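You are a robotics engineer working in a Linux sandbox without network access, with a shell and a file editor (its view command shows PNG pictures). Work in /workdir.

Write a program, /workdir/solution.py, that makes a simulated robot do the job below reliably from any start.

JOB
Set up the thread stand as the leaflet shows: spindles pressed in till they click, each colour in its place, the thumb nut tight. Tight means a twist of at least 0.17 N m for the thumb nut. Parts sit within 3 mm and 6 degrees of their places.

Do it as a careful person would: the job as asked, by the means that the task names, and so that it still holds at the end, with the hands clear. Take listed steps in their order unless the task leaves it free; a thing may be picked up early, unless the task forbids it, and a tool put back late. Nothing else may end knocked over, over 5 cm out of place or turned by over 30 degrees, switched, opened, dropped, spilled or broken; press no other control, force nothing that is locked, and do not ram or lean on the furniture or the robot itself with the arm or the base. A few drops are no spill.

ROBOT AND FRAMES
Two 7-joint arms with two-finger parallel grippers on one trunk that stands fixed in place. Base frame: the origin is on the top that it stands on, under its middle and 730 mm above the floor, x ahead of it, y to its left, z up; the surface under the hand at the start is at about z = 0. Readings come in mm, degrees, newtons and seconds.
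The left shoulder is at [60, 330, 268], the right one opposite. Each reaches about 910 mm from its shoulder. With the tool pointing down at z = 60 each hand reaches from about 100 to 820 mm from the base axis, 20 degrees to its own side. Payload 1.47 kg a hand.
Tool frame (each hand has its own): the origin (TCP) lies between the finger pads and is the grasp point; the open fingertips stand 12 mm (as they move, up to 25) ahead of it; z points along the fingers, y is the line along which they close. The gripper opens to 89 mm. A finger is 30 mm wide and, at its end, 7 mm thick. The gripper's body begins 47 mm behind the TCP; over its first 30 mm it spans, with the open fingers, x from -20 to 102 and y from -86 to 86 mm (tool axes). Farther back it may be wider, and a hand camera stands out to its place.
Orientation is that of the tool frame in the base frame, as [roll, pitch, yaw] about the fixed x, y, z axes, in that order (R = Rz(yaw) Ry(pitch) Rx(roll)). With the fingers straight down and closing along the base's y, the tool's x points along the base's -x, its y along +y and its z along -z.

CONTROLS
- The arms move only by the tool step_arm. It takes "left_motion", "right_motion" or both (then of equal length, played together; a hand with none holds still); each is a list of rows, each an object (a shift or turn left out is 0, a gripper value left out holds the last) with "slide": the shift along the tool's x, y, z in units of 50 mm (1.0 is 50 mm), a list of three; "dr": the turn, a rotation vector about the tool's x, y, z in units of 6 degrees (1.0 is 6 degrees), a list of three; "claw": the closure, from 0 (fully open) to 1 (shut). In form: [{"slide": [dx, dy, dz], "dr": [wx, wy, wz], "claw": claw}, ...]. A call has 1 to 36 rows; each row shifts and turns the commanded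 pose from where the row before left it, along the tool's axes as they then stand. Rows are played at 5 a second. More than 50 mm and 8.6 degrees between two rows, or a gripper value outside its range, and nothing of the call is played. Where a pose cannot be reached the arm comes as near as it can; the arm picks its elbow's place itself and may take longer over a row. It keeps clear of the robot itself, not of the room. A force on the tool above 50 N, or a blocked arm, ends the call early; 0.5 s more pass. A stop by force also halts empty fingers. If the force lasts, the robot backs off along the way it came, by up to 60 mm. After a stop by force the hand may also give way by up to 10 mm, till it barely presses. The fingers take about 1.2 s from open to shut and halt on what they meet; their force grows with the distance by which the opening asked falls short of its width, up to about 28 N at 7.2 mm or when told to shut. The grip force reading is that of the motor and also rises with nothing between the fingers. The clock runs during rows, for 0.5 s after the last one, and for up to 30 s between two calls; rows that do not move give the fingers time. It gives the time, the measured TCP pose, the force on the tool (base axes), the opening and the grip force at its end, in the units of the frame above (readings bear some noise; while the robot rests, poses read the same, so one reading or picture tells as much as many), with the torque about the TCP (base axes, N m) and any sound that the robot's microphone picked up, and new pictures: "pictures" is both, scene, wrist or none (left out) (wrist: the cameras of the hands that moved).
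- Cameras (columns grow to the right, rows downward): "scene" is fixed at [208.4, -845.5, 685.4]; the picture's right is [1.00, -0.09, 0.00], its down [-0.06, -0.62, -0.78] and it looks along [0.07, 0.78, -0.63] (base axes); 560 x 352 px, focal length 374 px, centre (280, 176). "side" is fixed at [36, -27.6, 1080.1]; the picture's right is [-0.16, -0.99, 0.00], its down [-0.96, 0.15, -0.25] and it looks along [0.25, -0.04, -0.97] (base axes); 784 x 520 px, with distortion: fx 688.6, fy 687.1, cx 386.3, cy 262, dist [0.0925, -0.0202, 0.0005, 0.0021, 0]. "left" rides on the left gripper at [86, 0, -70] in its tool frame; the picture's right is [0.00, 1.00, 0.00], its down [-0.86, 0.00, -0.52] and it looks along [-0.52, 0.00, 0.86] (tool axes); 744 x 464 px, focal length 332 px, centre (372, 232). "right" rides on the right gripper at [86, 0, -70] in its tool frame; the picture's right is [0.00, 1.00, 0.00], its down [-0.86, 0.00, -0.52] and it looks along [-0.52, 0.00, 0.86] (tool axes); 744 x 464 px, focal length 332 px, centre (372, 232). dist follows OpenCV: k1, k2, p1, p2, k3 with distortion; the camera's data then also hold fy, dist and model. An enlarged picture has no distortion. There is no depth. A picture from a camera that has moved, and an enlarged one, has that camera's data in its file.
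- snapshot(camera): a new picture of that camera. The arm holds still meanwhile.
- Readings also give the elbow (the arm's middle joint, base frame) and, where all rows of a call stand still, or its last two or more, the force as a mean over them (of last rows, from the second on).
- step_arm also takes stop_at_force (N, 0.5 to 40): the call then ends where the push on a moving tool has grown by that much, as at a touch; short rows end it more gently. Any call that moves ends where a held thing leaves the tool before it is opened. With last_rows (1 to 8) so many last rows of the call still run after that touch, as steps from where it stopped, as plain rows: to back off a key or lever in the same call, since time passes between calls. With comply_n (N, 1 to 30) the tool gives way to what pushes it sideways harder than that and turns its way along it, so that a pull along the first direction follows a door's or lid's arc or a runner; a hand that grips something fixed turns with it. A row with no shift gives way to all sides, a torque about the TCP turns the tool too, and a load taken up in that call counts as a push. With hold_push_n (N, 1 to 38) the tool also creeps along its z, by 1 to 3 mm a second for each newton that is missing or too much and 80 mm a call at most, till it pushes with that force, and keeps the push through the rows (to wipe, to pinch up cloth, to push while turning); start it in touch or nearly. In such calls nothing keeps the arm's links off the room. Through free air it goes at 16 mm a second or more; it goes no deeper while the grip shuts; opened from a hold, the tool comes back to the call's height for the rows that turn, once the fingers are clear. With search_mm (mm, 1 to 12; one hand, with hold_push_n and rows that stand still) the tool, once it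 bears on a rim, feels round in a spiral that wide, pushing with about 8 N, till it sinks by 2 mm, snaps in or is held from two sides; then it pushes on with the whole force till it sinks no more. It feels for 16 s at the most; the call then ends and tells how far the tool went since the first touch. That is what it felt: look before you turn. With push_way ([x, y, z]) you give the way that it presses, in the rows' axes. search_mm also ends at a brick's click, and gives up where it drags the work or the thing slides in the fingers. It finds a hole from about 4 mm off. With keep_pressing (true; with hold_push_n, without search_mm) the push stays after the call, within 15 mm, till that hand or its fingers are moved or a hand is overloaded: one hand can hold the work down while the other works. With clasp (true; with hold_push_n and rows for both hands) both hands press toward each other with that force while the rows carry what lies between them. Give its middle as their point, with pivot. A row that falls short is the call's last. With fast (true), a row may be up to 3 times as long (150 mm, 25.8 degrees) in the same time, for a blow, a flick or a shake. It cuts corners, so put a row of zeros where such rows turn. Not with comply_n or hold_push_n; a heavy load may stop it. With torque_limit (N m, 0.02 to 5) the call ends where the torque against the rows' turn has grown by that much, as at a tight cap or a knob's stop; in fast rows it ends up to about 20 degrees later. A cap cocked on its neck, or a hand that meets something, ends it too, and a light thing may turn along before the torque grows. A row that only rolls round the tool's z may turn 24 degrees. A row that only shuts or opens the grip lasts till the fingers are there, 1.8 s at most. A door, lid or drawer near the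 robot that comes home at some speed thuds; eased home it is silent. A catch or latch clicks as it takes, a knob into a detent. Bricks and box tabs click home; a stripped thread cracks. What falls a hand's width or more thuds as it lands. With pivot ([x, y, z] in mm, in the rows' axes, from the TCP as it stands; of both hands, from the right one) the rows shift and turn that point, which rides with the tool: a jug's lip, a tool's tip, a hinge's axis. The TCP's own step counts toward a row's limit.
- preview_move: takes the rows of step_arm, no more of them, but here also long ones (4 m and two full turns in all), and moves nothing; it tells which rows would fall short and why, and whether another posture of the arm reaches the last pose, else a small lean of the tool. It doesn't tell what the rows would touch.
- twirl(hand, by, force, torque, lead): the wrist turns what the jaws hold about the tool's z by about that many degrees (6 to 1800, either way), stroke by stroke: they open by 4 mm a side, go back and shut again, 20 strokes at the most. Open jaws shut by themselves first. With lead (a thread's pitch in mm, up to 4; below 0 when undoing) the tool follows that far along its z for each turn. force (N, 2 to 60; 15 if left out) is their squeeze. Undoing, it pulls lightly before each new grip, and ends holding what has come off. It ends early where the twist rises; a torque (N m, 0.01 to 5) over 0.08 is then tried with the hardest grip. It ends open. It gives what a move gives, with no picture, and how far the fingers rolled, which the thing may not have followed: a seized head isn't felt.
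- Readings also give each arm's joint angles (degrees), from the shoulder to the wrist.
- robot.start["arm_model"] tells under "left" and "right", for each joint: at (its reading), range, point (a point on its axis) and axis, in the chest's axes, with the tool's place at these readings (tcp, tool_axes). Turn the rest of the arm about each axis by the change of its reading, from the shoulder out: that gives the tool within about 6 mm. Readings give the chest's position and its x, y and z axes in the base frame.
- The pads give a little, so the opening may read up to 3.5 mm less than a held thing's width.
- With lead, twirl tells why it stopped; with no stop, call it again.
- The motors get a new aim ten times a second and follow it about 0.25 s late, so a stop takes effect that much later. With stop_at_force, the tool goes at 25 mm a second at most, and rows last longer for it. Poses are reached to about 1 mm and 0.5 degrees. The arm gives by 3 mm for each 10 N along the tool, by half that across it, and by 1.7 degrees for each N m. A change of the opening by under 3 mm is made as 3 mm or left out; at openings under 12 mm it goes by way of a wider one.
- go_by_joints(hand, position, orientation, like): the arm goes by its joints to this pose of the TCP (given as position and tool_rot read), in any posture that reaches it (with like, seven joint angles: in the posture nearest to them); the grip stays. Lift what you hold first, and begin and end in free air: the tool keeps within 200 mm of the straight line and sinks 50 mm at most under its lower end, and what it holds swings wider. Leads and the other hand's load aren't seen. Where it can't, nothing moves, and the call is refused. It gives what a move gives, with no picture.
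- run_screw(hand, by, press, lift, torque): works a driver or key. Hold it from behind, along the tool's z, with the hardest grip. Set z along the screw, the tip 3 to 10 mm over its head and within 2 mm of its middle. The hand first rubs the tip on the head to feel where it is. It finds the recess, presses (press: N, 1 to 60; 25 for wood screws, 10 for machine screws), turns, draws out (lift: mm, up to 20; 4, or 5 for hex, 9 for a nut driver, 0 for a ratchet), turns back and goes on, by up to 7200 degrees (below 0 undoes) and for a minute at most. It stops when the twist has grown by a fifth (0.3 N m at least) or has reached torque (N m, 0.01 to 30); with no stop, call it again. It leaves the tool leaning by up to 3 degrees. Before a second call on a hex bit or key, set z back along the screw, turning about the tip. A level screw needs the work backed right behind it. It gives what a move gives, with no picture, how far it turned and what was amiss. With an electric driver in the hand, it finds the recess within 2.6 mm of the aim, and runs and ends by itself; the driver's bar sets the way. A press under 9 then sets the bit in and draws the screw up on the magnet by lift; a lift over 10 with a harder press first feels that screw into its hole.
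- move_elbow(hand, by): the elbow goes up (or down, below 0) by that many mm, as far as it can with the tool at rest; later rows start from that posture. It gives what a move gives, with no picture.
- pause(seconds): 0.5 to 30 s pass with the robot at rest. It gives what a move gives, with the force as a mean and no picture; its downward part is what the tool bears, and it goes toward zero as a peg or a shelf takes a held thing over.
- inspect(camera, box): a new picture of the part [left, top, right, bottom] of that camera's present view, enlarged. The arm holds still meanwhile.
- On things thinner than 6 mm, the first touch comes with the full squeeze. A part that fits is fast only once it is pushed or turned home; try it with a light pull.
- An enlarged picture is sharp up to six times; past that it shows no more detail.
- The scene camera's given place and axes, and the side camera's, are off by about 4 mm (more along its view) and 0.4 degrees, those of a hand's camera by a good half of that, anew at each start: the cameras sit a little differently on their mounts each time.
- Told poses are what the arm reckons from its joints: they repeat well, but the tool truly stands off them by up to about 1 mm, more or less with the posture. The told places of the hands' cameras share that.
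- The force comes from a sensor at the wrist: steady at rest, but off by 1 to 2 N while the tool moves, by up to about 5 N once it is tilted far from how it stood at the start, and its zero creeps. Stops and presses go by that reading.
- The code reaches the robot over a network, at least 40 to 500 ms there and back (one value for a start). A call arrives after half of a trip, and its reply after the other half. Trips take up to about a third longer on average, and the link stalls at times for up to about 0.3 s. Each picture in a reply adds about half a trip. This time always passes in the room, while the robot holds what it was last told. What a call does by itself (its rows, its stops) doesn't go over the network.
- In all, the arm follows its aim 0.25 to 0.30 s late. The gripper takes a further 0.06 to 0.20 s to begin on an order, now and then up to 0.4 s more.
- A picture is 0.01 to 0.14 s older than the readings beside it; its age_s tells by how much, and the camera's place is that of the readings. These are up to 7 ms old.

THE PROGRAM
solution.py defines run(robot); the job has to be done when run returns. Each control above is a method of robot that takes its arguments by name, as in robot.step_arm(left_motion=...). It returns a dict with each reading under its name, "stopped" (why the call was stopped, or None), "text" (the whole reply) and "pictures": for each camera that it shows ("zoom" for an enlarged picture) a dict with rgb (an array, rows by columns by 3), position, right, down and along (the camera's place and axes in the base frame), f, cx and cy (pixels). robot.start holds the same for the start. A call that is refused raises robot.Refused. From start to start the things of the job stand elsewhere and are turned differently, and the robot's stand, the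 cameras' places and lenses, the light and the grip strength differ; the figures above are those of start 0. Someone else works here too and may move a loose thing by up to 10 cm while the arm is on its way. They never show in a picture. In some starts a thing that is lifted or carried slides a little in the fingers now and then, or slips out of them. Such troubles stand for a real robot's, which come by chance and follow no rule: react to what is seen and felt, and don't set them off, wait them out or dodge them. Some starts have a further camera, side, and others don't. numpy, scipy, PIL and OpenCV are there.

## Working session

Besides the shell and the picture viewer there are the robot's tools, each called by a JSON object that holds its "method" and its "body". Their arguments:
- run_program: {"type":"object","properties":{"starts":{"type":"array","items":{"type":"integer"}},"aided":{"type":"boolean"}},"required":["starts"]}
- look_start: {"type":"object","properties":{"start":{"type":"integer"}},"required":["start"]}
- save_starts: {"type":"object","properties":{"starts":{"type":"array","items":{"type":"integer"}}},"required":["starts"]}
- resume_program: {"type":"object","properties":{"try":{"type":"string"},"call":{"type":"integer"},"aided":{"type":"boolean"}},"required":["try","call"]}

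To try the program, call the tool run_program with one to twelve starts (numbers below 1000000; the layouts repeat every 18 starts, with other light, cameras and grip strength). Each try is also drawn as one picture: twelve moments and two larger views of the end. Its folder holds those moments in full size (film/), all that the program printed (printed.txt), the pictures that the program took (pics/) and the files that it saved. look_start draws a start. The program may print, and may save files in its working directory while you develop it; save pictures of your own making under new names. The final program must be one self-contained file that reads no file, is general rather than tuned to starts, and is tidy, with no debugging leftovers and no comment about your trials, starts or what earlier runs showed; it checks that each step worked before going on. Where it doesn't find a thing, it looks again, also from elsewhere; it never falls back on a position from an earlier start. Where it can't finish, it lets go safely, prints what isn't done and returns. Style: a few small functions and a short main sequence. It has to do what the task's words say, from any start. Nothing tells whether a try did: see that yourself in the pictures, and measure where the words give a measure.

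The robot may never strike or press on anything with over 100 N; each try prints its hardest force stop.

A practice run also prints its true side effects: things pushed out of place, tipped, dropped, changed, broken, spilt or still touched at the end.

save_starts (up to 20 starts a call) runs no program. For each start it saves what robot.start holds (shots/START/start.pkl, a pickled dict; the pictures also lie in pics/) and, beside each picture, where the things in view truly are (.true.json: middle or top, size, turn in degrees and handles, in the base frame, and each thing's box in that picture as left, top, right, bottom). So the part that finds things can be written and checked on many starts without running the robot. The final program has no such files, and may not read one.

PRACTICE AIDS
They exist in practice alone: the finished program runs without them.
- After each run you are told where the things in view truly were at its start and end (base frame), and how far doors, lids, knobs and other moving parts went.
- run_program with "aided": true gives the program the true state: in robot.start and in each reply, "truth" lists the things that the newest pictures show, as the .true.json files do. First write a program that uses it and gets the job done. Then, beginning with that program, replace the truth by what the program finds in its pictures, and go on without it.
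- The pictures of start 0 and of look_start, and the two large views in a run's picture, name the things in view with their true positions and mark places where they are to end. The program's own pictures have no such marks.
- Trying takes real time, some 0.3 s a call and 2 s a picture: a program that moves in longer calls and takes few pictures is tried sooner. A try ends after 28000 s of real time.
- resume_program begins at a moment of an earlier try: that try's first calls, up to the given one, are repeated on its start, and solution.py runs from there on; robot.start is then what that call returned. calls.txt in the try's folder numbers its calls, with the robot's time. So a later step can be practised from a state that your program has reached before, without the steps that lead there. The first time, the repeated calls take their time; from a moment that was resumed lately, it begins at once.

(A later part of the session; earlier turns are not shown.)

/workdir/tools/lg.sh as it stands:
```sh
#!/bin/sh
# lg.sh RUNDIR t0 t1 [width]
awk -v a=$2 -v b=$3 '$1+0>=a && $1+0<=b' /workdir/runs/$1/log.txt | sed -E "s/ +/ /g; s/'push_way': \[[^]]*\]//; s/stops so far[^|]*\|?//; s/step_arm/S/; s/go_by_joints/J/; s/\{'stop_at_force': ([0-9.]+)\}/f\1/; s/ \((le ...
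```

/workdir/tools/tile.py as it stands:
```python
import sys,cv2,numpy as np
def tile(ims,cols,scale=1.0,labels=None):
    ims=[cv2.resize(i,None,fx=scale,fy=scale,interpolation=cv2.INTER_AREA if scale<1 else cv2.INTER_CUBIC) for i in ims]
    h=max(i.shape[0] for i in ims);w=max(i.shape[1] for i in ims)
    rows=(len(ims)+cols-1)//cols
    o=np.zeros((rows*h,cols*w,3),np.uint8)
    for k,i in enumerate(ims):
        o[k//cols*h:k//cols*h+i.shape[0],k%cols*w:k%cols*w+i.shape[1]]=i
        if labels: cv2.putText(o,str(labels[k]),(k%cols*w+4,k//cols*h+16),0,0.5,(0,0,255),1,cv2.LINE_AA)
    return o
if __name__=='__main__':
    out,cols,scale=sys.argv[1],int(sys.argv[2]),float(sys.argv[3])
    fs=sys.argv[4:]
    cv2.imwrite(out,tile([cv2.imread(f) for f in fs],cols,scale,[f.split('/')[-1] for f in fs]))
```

```bash
cd /workdir && tools/lg.sh 019_start0 695 965 170
```

```text
 695.8 J left 0 [404.7 240.5 254.9] F [-0.5 0.1 -0.3] T [-0.01, -0.1, 0.02] o 19.60 [-20. -27. 30. 135. 14. 70. 2.] 
 697.0 fit 155 confirm MAST ag 0.89 [404.8 239.6 8.2] t0.1 y0 moved [ 0. -0. 0.2] turned [-0. -0.1 0.1] 0.3s
 697.0 confirm mast True [404.8 239.6 8.2] t0.1 y0 err [-0.3 -0.4 0.2] tilt 0
 699.0 S left 1 [404.8 240.4 240.1] F [ 0.2 0.1 -0.5] T [-0.01, -0.01, 0.0] o 19.60 
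 703.1 S left 17 f5 [404.4 240.3 174.9] F [ 0.1 0.2 -0.5] T [-0.02, 0.0, 0.02] o 19.60 
 704.9 S left 1 [404.4 240.3 175.1] F [ 0.1 0.3 -0.5] T [-0.04, -0.02, 0.02] o 12.00 
 707.6 S left 6 [404.6 239.3 219.9] F [-0.3 0.2 -1.3] T [-0.03, -0.05, 0.01] o 12.00 
 709.6 J left 0 [381.6 69.7 240.9] F [ 0.3 0.4 -0.4] T [-0.01, -0.04, 0.03] o 0.00 [ 57. -3. 0. 114. 0. 69. -24.] stopped: the held thing left the tool
 711.1 S left 1 [381.1 71. 240.8] F [-0.1 0. -0.8] T [0.0, -0.03, 0.02] o 20.00 
 714.6 S left 3 f10 [381.1 70.8 310.6] F [ 0.3 0.4 -0.3] T [-0.06, 0.02, 0.02] o 20.00 
 714.6 PRINT Trying again: the mast slipped out of the fingers.
 716.0 J left 0 [432.2 29. 349.1] F [ 0. 0.8 -0.1] T [-0.11, -0.02, 0.04] o 20.00 [39. -0. 0. 97. 0. 83. -0.] 
 717.9 S left 1 [432.1 29.2 349.3] F [ 0.3 0.1 -0.8] T [-0.01, 0.03, 0.02] o 88.80 
 719.1 fit 156 confirm MAST ag 0.09 [381.9 69.8 74. ] t0.5 y45 moved [-0.5 -0.1 0. ] turned [-0.1 -0.4 0.7] 0.2s
 719.1 fit 157 confirm MAST ag 0.09 [381.9 69.8 74. ] t0.5 y45 moved [-0.5 -0.1 0. ] turned [-0.1 -0.4 0.7] 0.2s
 719.1 confirm mast False ERR [ 8.6 25.6 152. ] tilt 86
 722.5 J left 0 [421.6 120.2 349.2] F [ 0.2 0.3 -0.3] T [-0.04, 0.0, 0.02] o 88.80 [ 30. -12. 0. 109. 0. 82. 81.] 
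 723.7 fit 158 confirm MAST ag 0.15 [386.8 68.4 73.8] t1.1 y43 moved [ 7.1 -1.4 -0.2] turned [-0.1 1.2 -0.6] 0.3s
 723.7 fit 159 confirm MAST ag 0.15 [386.8 68.4 73.8] t1.1 y43 moved [ 7.1 -1.4 -0.2] turned [-0.1 1.2 -0.6] 0.3s
 723.7 confirm mast False ERR [ 8.6 25.6 152. ] tilt 86
 728.7 J left 0 [340.9 19.6 348.8] F [ 0.4 0. -0.6] T [0.01, 0.04, 0.02] o 88.80 [ 48. -12. 0. 109. 0. 82. -81.] 
 730.0 fit 160 confirm MAST ag 0.05 [381.8 69.3 74. ] t0.4 y43 moved [ 0.4 -1. -0. ] turned [ 0.2 0.2 -0.7] 0.3s
 730.0 fit 161 confirm MAST ag 0.05 [381.8 69.3 74. ] t0.4 y43 moved [ 0.4 -1. -0. ] turned [ 0.2 0.2 -0.7] 0.2s
 730.0 confirm mast False ERR [ 8.6 25.6 152. ] tilt 86
 733.4 J left 0 [452.1 13.6 226.6] F [ 0.2 -0.3 -0.3] T [0.03, 0.0, 0.01] o 88.80 [ 39. 7. 0. 109. 0. 64. -0.] 
 734.6 search mast [381.6 69.6 8. ] 16.8s 0.79 [396.2 139.8 10. ] t90.0 y-18
 734.6 fit 162 candidates MAST ag 0.90 [401.4 139.8 19.2] t87.3 y-16 moved [ 0.6 3.7 -2.2] turned [-2.9 -0.4 2.3] 0.2s
 734.6 fit 163 candidates MAST ag 0.91 [401.3 139.8 19.1] t87.3 y-16 moved [ 0.5 5.6 -2.3] turned [-2.9 -0.4 2.4] 0.2s
 734.6 fit 164 candidates MAST ag 0.91 [401.1 139.9 18.7] t87.0 y-15 moved [-0.9 -0.2 -2.2] turned [-3.2 -0.3 2.5] 0.2s
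 734.6 fit 165 candidates MAST ag 0.48 [437.4 111.5 87.3] t109.2 y-31 moved [ 0.6 1.4 -1.4] turned [-2.5 -3. -2.6] 0.2s
 734.6 fit 166 candidates MAST ag 0.51 [395.1 140.9 9. ] t69.6 y-3 moved [-2.9 0.1 -4. ] turned [-0.6 -2.2 0.5] 0.3s
 734.6 fit 167 candidates MAST ag 0.91 [400.6 140. 17.9] t86.7 y-15 moved [-1. -0.2 -2.4] turned [-3.5 -0.2 2.7] 0.3s
 734.6 fit 168 candidates MAST ag 0.54 [397.4 138.3 13.6] t72.2 y-5 moved [-1.9 0.3 -3.6] turned [ 1.9 -3.4 -1.1] 0.3s
 734.6 fit 169 candidates MAST ag 0.50 [435.1 109.2 90.3] t111.1 y-30 moved [-1.3 0.2 -1.4] turned [ 1.4 0.2 -1.1] 0.3s
 734.6 fit 170 candidates MAST ag 0.44 [386.9 101.8 15. ] t70.3 y-3 moved [-1.2 -4.1 0.9] turned [ 0. -3.8 0.5] 0.3s
 734.6 fit 171 candidates MAST ag 0.51 [436.1 102.2 97.4] t115.3 y-30 moved [-0.6 5.4 -1. ] turned [ 7.7 2.5 -1.5] 0.2s
 734.6 fit 172 candidates MAST ag 0.70 [404.1 129.3 29. ] t90.9 y-18 moved [2.3 4.4 1.4] turned [ 0.6 -1.2 0.2] 0.2s
 734.6 fit 173 candidates MAST ag 0.65 [343.4 -58.4 25.3] t89.6 y162 moved [1.8 5.3 0. ] turned [ 0.1 -1.1 0.5] 0.2s
 765.5 J left 0 [329.7 -2.5 197.1] F [ 0.2 0.1 -0.6] T [0.0, 0.02, 0.01] o 88.80 [ 51. -6. 0. 129. 0. 57. -81.] 
 768.6 J left 0 [330.1 -2.4 242.4] F [ 0.2 -0.1 -0.6] T [0.02, 0.01, 0.0] o 88.80 [ 51. -8. 0. 124. -0. 64. -81.] 
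 772.4 J left 0 [446. 125.3 241.8] F [ 0.2 -0.1 -0.7] T [0.0, 0.03, 0.0] o 88.80 [ 21. -3. 0. 118. 15. 71. 63.] 
 773.5 J left 0 [445.2 125.4 174. ] F [-0.7 -0.2 -0.9] T [0.02, -0.09, 0.02] o 88.80 [ 21. 1. 0. 125. 16. 61. 60.] 
 777.4 J left 0 [453.6 -27.1 175. ] F [ 0.4 0.1 -0.7] T [0.02, 0.05, 0.02] o 88.80 [42. 27. 0. 88. -0. 80. -0.] 
 778.6 fit 174 verify MAST ag 0.87 [398.5 140.1 14. ] t86.0 y-15 moved [-0.3 -0.7 -0.5] turned [-0.7 -0.1 0.4] 1.1s
 778.6 fit 175 verify MAST ag 0.79 [398.2 138.7 14.2] t86.1 y-15 moved [ -6.1 1. -10.7] turned [-0.7 -0.1 0.3] 1.0s
 778.6 fit 176 verify MAST ag 0.37 [396.7 140.5 11.3] t86.3 y-15 moved [ 3.1 -3.5 6.5] turned [-0.5 -0.1 0.3] 1.0s
 778.6 verify mast True [398.5 140.1 14. ] t86.0 y-15 err [ 0. 0.7 -0.1] tilt 86
 778.6 PLAN mast place [398.5 140.1 14. ] t86.0 y-15 0.6s right pitch -90 [130. -0. 7.1] w 12 costs 0.69 0.24 [ 50. 14. 0. 126. -4. 43. -22.]
 784.2 S right 1 [ 305.6 -502.2 380.4] F [ 0.2 -0.8 0.5] T [0.12, 0.03, 0.01] o 20.00 
 786.6 J left 0 [357.1 372. 379.6] F [ 0. 0.1 -0.7] T [-0.01, -0.02, 0.01] o 88.80 [ -8. -44. 0. 132. 0. 80. -0.] 
 789.4 J right 0 [364.1 19.4 79. ] F [ 0.3 -0.9 0.1] T [0.13, 0.03, -0.01] o 20.00 [ 50. 14. 0. 126. -4. 43. -22.] 
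 790.6 fit 177 confirm MAST ag 0.93 [398. 140.1 14.8] t86.0 y96 moved [-0.1 -0.1 0.8] turned [ 0. -0. 0.2] 0.3s
 790.6 confirm mast True [397.9 139.7 14. ] t86.0 y96 err [-0.2 0.2 -0.1] tilt 86
 792.5 S right 1 [364.8 17.2 63.8] F [ 0.3 -1. 0.3] T [0.15, 0.04, 0.0] o 20.00 
 795.0 S right 9 f5 [364.6 15.1 29.4] F [ 0. -0.6 0.4] T [0.09, -0.01, 0.0] o 20.00 
 796.5 S right 1 [364.6 15. 29.6] F [ 0. -0.7 0.4] T [0.15, -0.03, -0.01] o 11.60 
 798.5 S right 6 [364.8 15.2 75.2] F [ 0.2 -0.9 -0.3] T [0.13, 0.03, 0.01] o 11.60 
 801.7 J right 0 [364.8 15.1 241. ] F [-0.1 -0.9 -0.3] T [0.11, -0.02, -0.01] o 11.60 [ 50. 0. 0. 114. -3. 69. -24.] 
 803.9 J right 0 [306.6 -50.3 241.3] F [ 0.1 -0.3 -0.5] T [0.02, -0.03, 0.03] o 11.60 [ 72. 40. 0. 88. -40. 134. -30.] 
 804.9 J right 0 [307. -49.7 195.7] F [-0.1 -0.2 -0.2] T [0.06, 0.0, 0.05] o 11.60 [ 71. 44. 0. 88. -38. 131. -27.] 
 806.1 fit 178 measure_load MAST ag 0.97 [307.9 -55.8 66.8] t0.3 y9 moved [-0.8 0.4 0.1] turned [0.2 0. 0.1] 0.2s
 806.1 fit 179 measure_load MAST ag 0.97 [307.8 -55.6 67.2] t0.4 y9 moved [-0.8 0.4 0.5] turned [0.4 0.1 0.1] 0.2s
 806.1 fit 180 measure_load MAST ag 0.97 [307.8 -55.5 67.1] t0.4 y9 moved [-0.8 0.4 0.5] turned [0.4 0.1 0.1] 0.3s
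 806.1 fit 181 measure_hosts STAND ag 0.00 [314.8 -98. -0. ] t0.0 y9 moved [ 0. -0. 0.] turned [-0. 0. 0.] 0.4s
 806.1 PRINT Trying again: the stand is not where it was.
 809.5 J right 0 [307. -49.9 248.9] F [ 0.2 -0.5 -0.6] T [0.02, -0.03, 0.02] o 11.60 [ 72. 39. 0. 88. -40. 135. -31.] 
 811.9 J right 0 [358.1 -56.7 203.6] F [-0.2 -0.9 -1. ] T [0.11, -0.01, -0.01] o 11.60 [ 43. -11. 0. 133. 0. 58. 0.] 
 813.1 fit 182 confirm STAND ag 0.65 [315.2 -97.6 0.6] t0.0 y9 moved [0.4 0.4 0.6] turned [ 0. -0. -0.] 0.3s
 813.1 fit 183 confirm STAND ag 0.65 [315.2 -97.6 0.6] t0.0 y9 moved [0.4 0.4 0.6] turned [ 0. -0. -0.] 0.3s
 813.1 confirm stand True [314.9 -97.8 0. ] t0.0 y9 err [-0.1 0.2 2. ] tilt 0
 820.9 J right 0 [301.6 -57.3 294.1] F [ 0.3 -0.6 -0.2] T [-0.05, 0.09, 0.09] o 11.60 [ 88. -31. 0. 168. -98. 83. -42.] 
 822.4 J right 0 [302.2 -56.6 195.2] F [ 0.5 0.1 -0.7] T [-0.04, 0.03, 0.0] o 11.60 [ 90. -6. 0. 166. -99. 87. -20.] 
 823.6 fit 184 measure_load MAST ag 0.95 [308.6 -56.2 65.8] t0.1 y9 moved [-0.2 -0.1 -0. ] turned [0. 0.1 0. ] 0.2s
 823.6 fit 185 measure_load MAST ag 0.95 [308.6 -56.2 65.8] t0.2 y9 moved [-0.2 -0.1 -0. ] turned [0. 0.1 0. ] 0.2s
 823.6 fit 186 measure_load MAST ag 0.95 [308.6 -56.2 65.7] t0.2 y9 moved [-0.2 -0.1 -0.1] turned [0. 0.1 0. ] 0.3s
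 823.6 fit 187 measure_hosts STAND ag 0.00 [314.9 -97.8 0. ] t0.0 y9 moved [-0. 0. 0.] turned [0. 0. 0.] 0.4s
 823.6 PRINT Trying again: the stand is not where it was.
 827.9 J right 0 [302.3 -56.7 294.3] F [ 0.4 -0.2 -0.8] T [-0.05, 0.0, 0.04] o 11.60 [ 88. -31. 0. 168. -98. 83. -42.] 
 831.0 J right 0 [358.7 -56. 204.4] F [ 0.4 -1. -0.7] T [0.14, 0.06, -0.01] o 11.60 [ 43. -11. 0. 132. 0. 58. 0.] 
 832.2 fit 188 confirm STAND ag 0.65 [315. -97.7 0.5] t0.0 y9 moved [0.1 0.1 0.5] turned [ 0. -0. -0.1] 0.4s
 832.2 fit 189 confirm STAND ag 0.65 [315. -97.7 0.5] t0.0 y9 moved [0.1 0.1 0.5] turned [ 0. -0. -0.1] 0.4s
 832.2 confirm stand True [314.8 -97.9 -0. ] t0.0 y9 err [-0.2 0.1 2. ] tilt 0
 837.7 J right 0 [307.6 -49.6 249.1] F [ 0.5 -0.5 -0.4] T [0.04, -0.02, -0.02] o 11.60 [ 72. 40. 0. 88. -40. 135. -31.] 
 838.7 J right 0 [307.5 -49.8 195. ] F [ 0.1 -0.2 -0.7] T [0.0, -0.02, 0.03] o 11.60 [ 71. 45. 0. 88. -38. 131. -27.] 
 840.0 fit 190 measure_load MAST ag 0.95 [308.3 -56.7 66. ] t0.1 y9 moved [ 0. -0.1 0. ] turned [-0. 0. 0.] 0.2s
 840.0 fit 191 measure_load MAST ag 0.97 [308.3 -56.6 66.3] t0.1 y9 moved [ 0. -0.2 0.3] turned [0. 0. 0.] 0.2s
 840.0 fit 192 measure_load MAST ag 0.97 [308.3 -56.6 66.3] t0.1 y9 moved [ 0. -0.2 0.3] turned [0. 0. 0.] 0.3s
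 840.0 fit 193 measure_hosts STAND ag 0.00 [314.8 -97.9 -0. ] t0.0 y9 moved [-0. -0. 0.] turned [-0. -0. 0.] 0.4s
 840.0 PRINT Trying again: the stand is not where it was.
 843.3 J right 0 [306.7 -50.4 249.3] F [ 0.3 -0.3 -0.3] T [0.05, -0.01, 0.01] o 11.60 [ 72. 40. 0. 88. -40. 135. -31.] 
 845.7 J right 0 [358. -55.9 204.3] F [ 0.1 -0.8 -0.6] T [0.1, 0.04, -0.02] o 11.60 [ 43. -11. 0. 133. 0. 58. 0.] 
 846.9 fit 194 confirm STAND ag 0.65 [315.3 -97.4 0.7] t0.0 y9 moved [0.5 0.4 0.7] turned [0. 0. 0.1] 0.4s
 846.9 fit 195 confirm STAND ag 0.65 [315.3 -97.4 0.7] t0.0 y9 moved [0.5 0.4 0.7] turned [0. 0. 0.1] 0.3s
 846.9 confirm stand True [315. -97.7 0. ] t0.0 y9 err [0. 0.3 2. ] tilt 0
 854.7 J right 0 [302. -57.2 294.2] F [ 0.2 -0.5 -0.3] T [-0.05, 0.08, 0.09] o 11.60 [ 88. -31. 0. 168. -98. 83. -42.] 
 856.2 J right 0 [302.1 -56.6 195.5] F [ 0.1 -0.5 -0.7] T [-0.05, 0.03, 0.07] o 11.60 [ 90. -6. 0. 166. -99. 87. -20.] 
 857.4 fit 196 measure_load MAST ag 0.94 [309. -56.5 66.1] t0.0 y9 moved [-0.1 -0. -0. ] turned [0. 0. 0.] 0.3s
 857.4 fit 197 measure_load MAST ag 0.94 [309. -56.5 66. ] t0.0 y9 moved [-0.2 -0. -0.1] turned [0. 0. 0.] 0.2s
 857.4 fit 198 measure_load MAST ag 0.94 [309. -56.5 66. ] t0.0 y9 moved [-0.2 -0. -0.1] turned [0. 0. 0.] 0.3s
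 857.4 fit 199 measure_hosts STAND ag 0.00 [315. -97.7 0. ] t0.0 y9 moved [ 0. -0. 0.] turned [-0. -0. 0.] 0.4s
 857.4 PRINT Trying again: the stand is not where it was.
 862.0 J right 0 [302.8 -57.1 294.6] F [ 0.1 -0.3 -0.2] T [-0.06, 0.08, 0.04] o 11.60 [ 88. -31. 0. 168. -98. 83. -42.] 
 865.1 J right 0 [358.6 -55.1 204.7] F [ 0.1 -1. -1.1] T [0.14, 0.04, 0.0] o 11.60 [ 43. -11. 0. 132. 0. 58. 0.] 
 866.3 fit 200 confirm STAND ag 0.65 [315.4 -98. 0.5] t0.0 y9 moved [ 0.3 -0.3 0.5] turned [0. 0. 0.] 0.4s
 866.3 fit 201 confirm STAND ag 0.65 [315.4 -98. 0.5] t0.0 y9 moved [ 0.3 -0.3 0.5] turned [0. 0. 0.] 0.3s
 866.3 confirm stand True [315.1 -98.2 0. ] t0.0 y9 err [ 0.1 -0.2 2. ] tilt 0
 871.7 J right 0 [307.9 -50.6 249.4] F [-0.4 -0.4 -0.6] T [0.02, -0.02, 0.12] o 11.60 [ 72. 39. 0. 88. -40. 135. -31.] 
 872.7 J right 0 [308.1 -50. 195.6] F [ 0.3 -0.4 -0.2] T [0.07, 0.0, 0.03] o 11.60 [ 71. 44. 0. 88. -38. 131. -27.] 
 873.9 fit 202 measure_load MAST ag 0.97 [309.8 -60.2 66.6] t1.2 y9 moved [ 0.3 -1.6 -0. ] turned [-1.3 -0.2 0. ] 0.3s
 873.9 fit 203 measure_load MAST ag 0.97 [309.9 -61.6 66.4] t1.7 y9 moved [ 0.3 -2.2 -0.2] turned [-1.8 -0.3 -0. ] 0.2s
 873.9 fit 204 measure_load MAST ag 0.97 [309.9 -61.6 66.6] t1.7 y9 moved [ 0.4 -2.2 -0.1] turned [-1.8 -0.3 -0. ] 0.3s
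 873.9 fit 205 measure_hosts STAND ag 0.00 [315.1 -98.2 -0. ] t0.0 y9 moved [ 0. -0. 0.] turned [ 0. -0. -0.] 0.4s
 873.9 PRINT Trying again: the stand is not where it was.
 877.3 J right 0 [308.1 -50.5 249.8] F [ 0. -0.2 -0.5] T [0.02, -0.01, 0.05] o 11.60 [ 72. 40. 0. 88. -40. 135. -31.] 
 879.8 J right 0 [358.7 -56.6 203.7] F [ 0. -0.8 -0.7] T [0.1, 0.02, -0.01] o 11.60 [ 43. -11. 0. 132. 0. 58. 0.] 
 881.0 fit 206 confirm STAND ag 0.66 [315.2 -97.6 0.8] t0.0 y9 moved [0.1 0.6 0.8] turned [ 0. 0. -0.1] 0.4s
 881.0 fit 207 confirm STAND ag 0.66 [315.2 -97.6 0.8] t0.0 y9 moved [0.1 0.6 0.8] turned [ 0. 0. -0.1] 0.3s
 881.0 confirm stand True [314.9 -97.9 0. ] t0.0 y9 err [-0.1 0.1 2. ] tilt 0
 886.0 J right 0 [358.7 -56.5 294. ] F [-0.2 -0.6 -0.8] T [0.09, -0.01, 0.0] o 11.60 [ 43. -14. 0. 121. -0. 73. 0.] 
 889.0 J right 0 [309.2 -63.1 293.7] F [ 0.2 -1.2 -0.7] T [0.01, 0.05, -0.01] o 11.60 [ 4. -19. 0. 158. 86. 93. 41.] 
 890.3 J right 0 [309. -63. 195.7] F [ 0. -1.1 -0.5] T [-0.04, 0.05, -0.04] o 11.60 [ 4. 1. 0. 157. 86. 91. 23.] 
 891.5 fit 208 measure_load MAST ag 0.96 [308.2 -55.6 66.5] t0.1 y9 moved [-0. 0.1 -0. ] turned [ 0. -0. -0.] 0.2s
 891.5 fit 209 measure_load MAST ag 0.98 [308.2 -55.4 66.3] t0.2 y9 moved [-0. 0.1 -0.2] turned [ 0.1 -0. -0. ] 0.2s
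 891.5 fit 210 measure_load MAST ag 0.98 [308.2 -55.4 66.3] t0.2 y9 moved [-0. 0.2 -0.2] turned [ 0.1 -0. -0. ] 0.3s
 891.5 fit 211 measure_hosts STAND ag 0.00 [314.9 -97.9 0. ] t0.0 y9 moved [0. 0. 0.] turned [-0. -0. -0.] 0.4s
 891.5 PRINT Trying again: the stand is not where it was.
 895.7 J right 0 [308.7 -63.5 294.7] F [-0.2 -0.9 -0.5] T [-0.03, 0.04, -0.07] o 11.60 [ 4. -19. 0. 158. 86. 92. 41.] 
 898.6 J right 0 [358.1 -55.8 294.1] F [-0.4 -0.7 -0.8] T [0.09, -0.04, -0.01] o 11.60 [ 43. -14. 0. 121. -0. 73. 0.] 
 899.8 J right 0 [358.3 -55.7 204. ] F [ 0. -0.6 -0.4] T [0.08, 0.02, 0.0] o 11.60 [ 43. -11. 0. 132. 0. 58. 0.] 
 901.0 fit 212 confirm STAND ag 0.66 [315.1 -97.8 0.6] t0.0 y9 moved [0.2 0.1 0.6] turned [0. 0. 0.] 0.4s
 901.0 fit 213 confirm STAND ag 0.66 [315.1 -97.8 0.6] t0.0 y9 moved [0.2 0.1 0.6] turned [0. 0. 0.] 0.4s
 901.0 confirm stand True [314.9 -98. 0. ] t0.0 y9 err [-0.1 0. 2. ] tilt 0
 906.1 J right 0 [358.9 -55.7 294.4] F [ 0. -1.1 -0.7] T [0.14, 0.01, 0.0] o 11.60 [ 43. -14. 0. 121. -0. 73. 0.] 
 909.0 J right 0 [309.1 -63.3 294.4] F [-0.4 -1.2 -0.4] T [-0.05, 0.05, -0.09] o 11.60 [ 4. -19. 0. 158. 86. 93. 41.] 
 910.4 J right 0 [309.1 -63.6 195.7] F [-0.4 -1. -0.5] T [-0.05, 0.06, -0.09] o 11.60 [ 4. 1. 0. 157. 85. 91. 23.] 
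 911.6 fit 214 measure_load MAST ag 0.96 [307.2 -56. 66. ] t0.4 y9 moved [-0. 0.1 -0. ] turned [ 0. 0. -0.] 0.2s
 911.6 fit 215 measure_load MAST ag 0.97 [307.2 -55.9 65.9] t0.4 y9 moved [-0. 0.1 -0.2] turned [ 0.1 0. -0. ] 0.2s
 911.6 fit 216 measure_load MAST ag 0.97 [307.2 -55.9 65.9] t0.4 y9 moved [-0. 0.1 -0.2] turned [ 0.1 0. -0. ] 0.3s
 911.6 fit 217 measure_hosts STAND ag 0.00 [314.9 -98. -0. ] t0.0 y9 moved [-0. -0. 0.] turned [-0. 0. -0.] 0.4s
 911.6 PRINT Trying again: the stand is not where it was.
 915.9 J right 0 [308.9 -63.8 294.8] F [-0.1 -0.9 -0.1] T [-0.08, 0.03, -0.06] o 11.60 [ 4. -19. 0. 158. 86. 93. 41.] 
 918.7 J right 0 [358.6 -56.4 294.2] F [-0.5 -0.7 -0.5] T [0.08, -0.06, -0.01] o 11.60 [ 43. -14. 0. 121. -0. 73. 0.] 
 920.0 J right 0 [358.1 -56.5 203.6] F [-0.2 -1. -0.4] T [0.13, -0.03, 0.01] o 11.60 [ 43. -11. 0. 133. 0. 58. 0.] 
 921.3 fit 218 confirm STAND ag 0.64 [315.3 -97.8 0.5] t0.0 y9 moved [0.4 0.2 0.5] turned [ 0. 0. -0.] 0.4s
 921.3 fit 219 confirm STAND ag 0.64 [315.3 -97.8 0.5] t0.0 y9 moved [0.4 0.2 0.5] turned [ 0. 0. -0.] 0.4s
 921.3 confirm stand True [315.1 -98. 0. ] t0.0 y9 err [0.1 0. 2. ] tilt 0
 929.6 J right 0 [301. -56.9 294. ] F [ 0. -0.2 -0.2] T [-0.05, 0.07, 0.03] o 11.60 [ 88. -32. 0. 168. -97. 82. -44.] 
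 931.0 J right 0 [300.8 -57.2 195.7] F [-0.4 -0.2 0. ] T [-0.06, 0.12, 0.04] o 11.60 [ 89. -8. 0. 167. -99. 86. -21.] 
 932.2 fit 220 measure_load MAST ag 0.93 [309. -55.6 66.2] t0.3 y9 moved [ 0.3 0. -0. ] turned [ 0.1 -0.2 0. ] 0.2s
 932.2 fit 221 measure_load MAST ag 0.95 [309.2 -55.6 66.1] t0.3 y9 moved [ 0.4 0. -0.2] turned [ 0.1 -0.3 0. ] 0.2s
 932.2 fit 222 measure_load MAST ag 0.95 [309.2 -55.6 66.1] t0.3 y9 moved [ 0.4 0. -0.2] turned [ 0.1 -0.3 0. ] 0.3s
 932.2 fit 223 measure_hosts STAND ag 0.00 [315.1 -98. -0. ] t0.0 y9 moved [ 0. -0. 0.] turned [-0. 0. 0.] 0.4s
 932.2 PRINT Trying again: the stand is not where it was.
 936.8 J right 0 [300.6 -57.7 294.1] F [-0.1 -0.5 -0.2] T [-0.05, 0.09, 0.06] o 11.60 [ 88. -32. 0. 168. -97. 82. -44.] 
 939.9 J right 0 [358.7 -55.7 203.9] F [-0.7 -0.5 -0.3] T [0.1, -0.09, -0.01] o 11.60 [ 43. -11. 0. 132. 0. 58. 0.] 
 941.1 fit 224 confirm STAND ag 0.66 [315.4 -97.5 0.5] t0.0 y9 moved [0.3 0.4 0.5] turned [ 0. -0. -0.] 0.4s
 941.1 fit 225 confirm STAND ag 0.66 [315.4 -97.5 0.5] t0.0 y9 moved [0.3 0.4 0.5] turned [ 0. -0. -0.] 0.3s
 941.1 confirm stand True [315.1 -97.7 0. ] t0.0 y9 err [0.1 0.3 2. ] tilt 0
 946.3 J right 0 [358.5 -55.6 294.8] F [-0.3 -0.7 -0.6] T [0.1, -0.03, 0.0] o 11.60 [ 43. -14. 0. 121. 0. 73. 0.] 
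 949.2 J right 0 [309.7 -63.7 294.3] F [-0.6 -1. 0.1] T [-0.11, 0.03, -0.12] o 11.60 [ 4. -19. 0. 158. 86. 92. 41.] 
 950.5 J right 0 [309.2 -63.8 196. ] F [-0.3 -1.1 -0.1] T [-0.08, 0.03, -0.09] o 11.60 [ 4. 0. 0. 157. 86. 91. 23.] 
 951.7 fit 226 measure_load MAST ag 0.93 [307.8 -54.7 66. ] t0.5 y9 moved [-0.1 0.7 -0.1] turned [ 0.4 0. -0. ] 0.3s
 951.7 fit 227 measure_load MAST ag 0.94 [307.4 -52.6 65.1] t1.2 y9 moved [-0.3 1.5 -1. ] turned [ 1.2 0.1 -0. ] 0.2s
 951.7 fit 228 measure_load MAST ag 0.95 [307.4 -52.4 65.2] t1.2 y9 moved [-0.3 1.6 -0.9] turned [ 1.2 0.1 -0. ] 0.3s
 951.7 fit 229 measure_hosts STAND ag 0.00 [315.1 -97.7 -0. ] t0.0 y9 moved [-0. 0. 0.] turned [ 0. 0. -0.] 0.4s
 951.7 PRINT Trying again: the stand is not where it was.
 956.0 J right 0 [308.4 -64. 294.4] F [-0.7 -0.9 -0.4] T [-0.04, 0.04, -0.12] o 11.60 [ 4. -20. 0. 158. 86. 92. 42.] 
 958.9 J right 0 [358.7 -55.6 294.5] F [-0.8 -0.5 -0.3] T [0.05, -0.1, -0.01] o 11.60 [ 43. -14. 0. 121. -0. 73. 0.] 
 960.2 J right 0 [358.6 -55.8 203.5] F [-0.4 -0.7 -0.3] T [0.09, -0.04, -0.01] o 11.60 [ 43. -11. 0. 132. 0. 58. 0.] 
 961.4 fit 230 confirm STAND ag 0.65 [315.3 -97.8 0.6] t0.0 y9 moved [ 0.1 -0.1 0.6] turned [0. 0. 0.1] 0.4s
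 961.4 fit 231 confirm STAND ag 0.65 [315.3 -97.8 0.6] t0.0 y9 moved [ 0.1 -0.1 0.6] turned [0. 0. 0.1] 0.3s
 961.4 confirm stand True [315. -98.1 0. ] t0.0 y9 err [ 0. -0.1 2. ] tilt 0
 961.4 PRINT Giving up: there is no room to put the mast down. Not fitted: mast, guide bar, thumb nut.
 961.4 END cpu 261.14
```

```bash
cd /workdir && ls runs/019_start0/ | grep -E "f18[17]|f211" ; python3 tools/tile.py /tmp/a.png 2 0.8 runs/019_start0/f181_* runs/019_start0/f187_* runs/019_start0/f211_*; cat src/30_vision.py
```

```text
f181_STAND_0.jpg
f181_STAND_1.jpg
f187_STAND_0.jpg
f187_STAND_1.jpg
f211_STAND_0.jpg
f211_STAND_1.jpg


# ------------------------------------------------------------------ pictures

WAYS = 12
LOOSE = (5, 5, 4, 0.4, 0.4, 2)
SCATTER = np.random.default_rng(0).normal(size=(3000, 6)) * np.linspace(0.3, 1.3, 3000)[:, None]


def camera_pose(shot):
    pose = shift(*shot['position'])
    pose[:3, :3] = Rotation.from_matrix(np.array([shot['right'], shot['down'], shot['along']]).T).as_matrix()
    return pose


def table_grey(rgb):
    """The colour of the bare table, from a picture that shows much of it."""
    pixels = rgb[:len(rgb) * 5 // 8:4, ::4][15:, 37:-37].reshape(-1, 3).astype(float)
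    return np.median(pixels[(np.ptp(pixels, axis=1) < 0.25 * pixels.max(1)) & (pixels.max(1) > 50)], 0)


class Picture:
    """A hand camera's picture. grey is the table's colour in it; screens are (shape, pose) pairs that hide things."""

    def __init__(self, shot, camera, grey=None, screens=()):
        self.rgb, self.focal, self.camera, self.grey, self.screens = shot['rgb'], shot['f'], camera, grey, screens
        self.centre = np.array([shot['cx'], shot['cy']]) - 0.5
        self.size = np.array(self.rgb.shape[1::-1])

    @property
    def eye(self):
        return self.camera[:3, 3]

    @cached_property
    def tones(self):
        return np.log(cv2.GaussianBlur(self.rgb.astype(np.float32), (0, 0), 0.8) + 60)

    @cached_property
    def colours(self):
        """A mask for each colour."""
        rgb = np.log((cv2.GaussianBlur(self.rgb.astype(np.float32), (0, 0), 0.8) + 4) / (self.grey + 4))
        red, blue, light = rgb[..., 0] - rgb[..., 1], rgb[..., 2] - rgb[..., 1], rgb.max(-1)
        masks = {'green': red < -0.11,
                 'red': red + 0.6 * blue > 0.24,
                 'blue': (blue > 0.05) & (blue - 0.1 * light > 0.13),
                 'yellow': (blue < -0.42) & (light > -0.9) | (blue < -0.15) & (light > 0.35),
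                 'black': (light < -0.5) & (red < 0.23) & (blue < 0.08),
                 'wood': (red > 0.13) & (blue < -0.2) & (light > -0.7),
                 'steel': (np.abs(red) < 0.12) & (np.abs(blue + 0.06) < 0.12) & self.busy}
        return {name: mask.astype(np.float32) for name, mask in masks.items()}

    @cached_property
    def slopes(self):
        """The tones' gradients as complex numbers, squared so that opposite ones add up."""
        return (((cv2.Sobel(self.tones, -1, 1, 0) + 1j * cv2.Sobel(self.tones, -1, 0, 1)) / 4) ** 2).sum(-1)

    @property
    def busy(self):
        """A mask of what lies within a few mm of an edge."""
        to_edge = cv2.distanceTransform((np.abs(self.slopes) < 0.06 ** 2).astype(np.uint8), cv2.DIST_L2, 3)
        return to_edge < 5 * self.focal / self.eye[2]

    def edge_maps(self, reach):
        """For each of WAYS directions, how clear an edge across it is within reach (pixels) of each pixel."""
        clearness = np.clip((np.sqrt(np.abs(self.slopes)) - 0.03) / 0.1, 0, 1)
        disc, maps = cv2.getStructuringElement(cv2.MORPH_ELLIPSE, (int(reach) * 2 + 1,) * 2), []
        for way in range(WAYS):
            across = np.cos(np.angle(self.slopes) - 2 * np.pi * way / WAYS) > 0.8
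            maps.append(cv2.GaussianBlur(cv2.dilate((clearness * across).astype(np.float32), disc), (0, 0), 0.3 + reach / 2))
        return np.pad(maps, ((0, 0), (1, 1), (1, 1)), constant_values=0.4)

    def project(self, points, camera=None):
        camera = self.camera if camera is None else camera
        local = (points - camera[:3, 3]) @ camera[:3, :3]
        return self.centre + self.focal * local[..., :2] / np.maximum(local[..., 2:], 1)

    def cells(self, points):
        """The rows and columns of the points in a map that has a rim of one pixel for all outside the picture."""
        pixels = np.clip(self.project(points) + 1.5, 0, self.size + 1).astype(int)
        return pixels[..., 1], pixels[..., 0]

    def normals(self, points, directions):
        return unit(self.project(points + 0.1 * directions) - self.project(points))[:, ::-1] * [1, -1]

    def ways(self, points, directions):
        return np.round(np.arctan2(*self.normals(points, directions).T[::-1]) * WAYS / np.pi).astype(int) % WAYS

    def contour(self, shape, pose):
        points, directions = shape.contour(apply(inverse(pose), self.eye))
        return apply(pose, points), directions @ pose[:3, :3].T

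    def shown_contour(self, shape, pose):
        points, directions = self.contour(shape, pose)
        shown = self.shows(points)
        return points[shown], directions[shown]

    def on_level(self, pixels, height):
        """Where the rays through the pixels meet a level plane."""
        flat = (np.asarray(pixels, float) - self.centre) / self.focal
        rays = np.concatenate([flat, np.ones_like(flat[..., :1])], -1) @ self.camera[:3, :3].T
        return self.eye + rays * (height - self.eye[2]) / np.minimum(rays[..., 2:], -0.05)

    def scale(self, point):
        """Pixels per mm at a point."""
        return self.focal / max((point - self.eye) @ self.camera[:3, 2], 20)

    def shows(self, points, border=3):
        pixels = self.project(points)
        shown = ((pixels > border) & (pixels < self.size - 1 - border)).all(-1)
        for shape, pose in self.screens:
            shown[shown] = ~shape.hides(apply(inverse(pose), self.eye), apply(inverse(pose), points[shown]))
        return shown

    @cached_property
    def uncovered(self):
        """A mask of all but the screens."""
        pixels = np.dstack(np.meshgrid(*[np.arange(1.5, length, 4) for length in self.size]))
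        mask = self.shows(self.on_level(pixels.reshape(-1, 2), PLATE_TOP + 2), 0).reshape(pixels.shape[:2])
        return cv2.erode(mask.astype(np.uint8).repeat(4, 0).repeat(4, 1), np.ones((5, 5), np.uint8))

    def sample(self, image, pixels):
        flat = pixels.reshape(len(pixels), -1, 2).astype(np.float32)
        values = cv2.remap(image, flat, None, cv2.INTER_LINEAR, borderMode=cv2.BORDER_REPLICATE)
        return values.reshape(*pixels.shape[:-1], -1)

    def edges_near(self, pixels, normals, reach):
        """How far along each normal the likeliest edge lies, and how clear it is (0 to 1)."""
        steps = np.arange(-np.ceil(reach) - 2, np.ceil(reach) + 3)
        lines = pixels[:, None] + steps[:, None] * normals[:, None]
        along = (normals[:, ::-1] * [1, -1])[:, None]
        tones = np.mean([self.sample(self.tones, lines + k * along) for k in (-1.5, 0, 1.5)], 0)
        slope = norm(tones[:, 2:] - tones[:, :-2])
        before, peak, after, steps = slope[:, :-2], slope[:, 1:-1], slope[:, 2:], steps[2:-2]
        clearness = np.clip((peak - 0.02) / 0.06, 0, None) * ((peak >= before) & (peak > after))
        best = np.arange(len(pixels)), (np.sqrt(clearness) * np.exp(-1.5 * (steps / reach) ** 2)).argmax(1)
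        fraction = (before - after)[best] / np.minimum(2 * (before - 2 * peak + after)[best], -1e-6)
        return steps[best[1]] + np.clip(fraction, -1, 1), np.minimum(clearness[best], 1)


@dataclass
class Match:
    """Contour points of a shape, paired with edges in a picture."""
    points: np.ndarray
    pixels: np.ndarray
    normals: np.ndarray
    weights: np.ndarray
    tolerance: float

    def misses(self, picture, pose, camera=None):
        seen = picture.project(apply(pose, self.points), camera)
        return ((seen - self.pixels) * self.normals).sum(1) / self.tolerance


def match_edges(picture, shape, pose, reach):
    points, directions = picture.shown_contour(shape, pose)
    pixels, normals = picture.project(points), picture.normals(points, directions)
    reach = max(reach * picture.scale(apply(pose, shape.middle)), 2)
    offsets, clearness = picture.edges_near(pixels, normals, reach) if len(points) else np.zeros((2, 0))
    tolerance = reach / 3
    weights = np.sqrt(clearness / (1 + (offsets / tolerance) ** 2))
    return Match(apply(inverse(pose), points), pixels + offsets[:, None] * normals, normals, weights, tolerance)


def scatter_scores(picture, shape, guess, spread, about):
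    """How well the contour lies on edges after each of many small moves away from the guess."""
    points, directions = (some(rows, 120) for rows in picture.shown_contour(shape, guess))
    local, moves = apply(inverse(about), points), (SCATTER * spread)[:, None]
    moved = apply(about, local + moves[..., :3] + np.cross(np.radians(moves[..., 3:]), local))
    edges = picture.edge_maps(0.2 * max(spread[:3]) * picture.scale(apply(guess, shape.middle)))
    return edges[(picture.ways(points, directions), *picture.cells(moved))].sum(1)


def fit_edges(pictures, shape, guess, spread, about=None, in_view=0.0):
    """Lays a shape's contour on the pictures' edges. Gives the pose and the share of the contour that agrees.

    spread says how far the pose may be from the guess: three shifts and three turns in the frame about, else in
    the base's axes at the shape's middle. What is missing from the share in_view counts as not agreeing.
    """
    def pose_at(values):
        move, rotation = (values * spread).reshape(2, 3)
        return about @ shift(*move) @ turn(rotation) @ inverse(about) @ guess

    def refined(values, reach):
        def residuals(values):
            pose = pose_at(values)
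            return np.concatenate([m.weights * m.misses(p, pose) for p, m in zip(pictures, matches)] + [3 * values])

        for near in np.maximum(np.geomspace(reach, 0.7 * shape.true_to, 4 + int(2 * reach)), shape.true_to):
            matches = [match_edges(picture, shape, pose_at(values), near) for picture in pictures]
            values = gauss_newton(residuals, values)
        weights = np.concatenate([m.weights for m in matches])
        return pose_at(values), (weights > 0.5).sum() / max(len(weights), in_view * whole, 30)

    about = shift(*apply(guess, shape.middle)) if about is None else about
    whole = sum(len(picture.contour(shape, guess)[0]) for picture in pictures)
    scores = sum(scatter_scores(picture, shape, guess, spread, about) for picture in pictures)
    return best([refined(np.zeros(6), 3)] + [refined(values, 1.5) for values in SCATTER[np.argsort(-scores)[:3]]])


def best(fits):
    return max(fits, key=lambda fit: fit[1])


def gauss_newton(residuals, values, step=1e-3):
    now = residuals(values)
    slopes = np.array([(residuals(values + step * axis) - now) / step for axis in np.eye(len(values))]).T
    return values - np.linalg.lstsq(slopes, now, rcond=None)[0]


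def fit_mount(pictures, shape, guess):
    """From pictures of one shape taken from several sides: the camera's offset on its mount, and the shape's pose."""
    spread = np.array([3, 3, 3, 0.3, 0.3, 0.3, 5, 5, 0.5, 0.1, 0.1, 3])

    def poses_at(values):
        move, rotation, *nudge = (values * spread).reshape(4, 3)
        return shift(*move) @ turn(rotation), nudged(guess, *nudge)

    def residuals(values):
        offset, pose = poses_at(values)
        misses = [m.weights * m.misses(p, pose, p.camera @ offset) for p, m in zip(pictures, matches)]
        return np.concatenate(misses + [10 * values])

    matches = [match_edges(p, shape, fit_edges([p], shape, guess, LOOSE)[0], 0.5) for p in pictures]
    values = np.zeros(12)
    for _ in range(3):
        values = gauss_newton(residuals, values)
    return poses_at(values)
```

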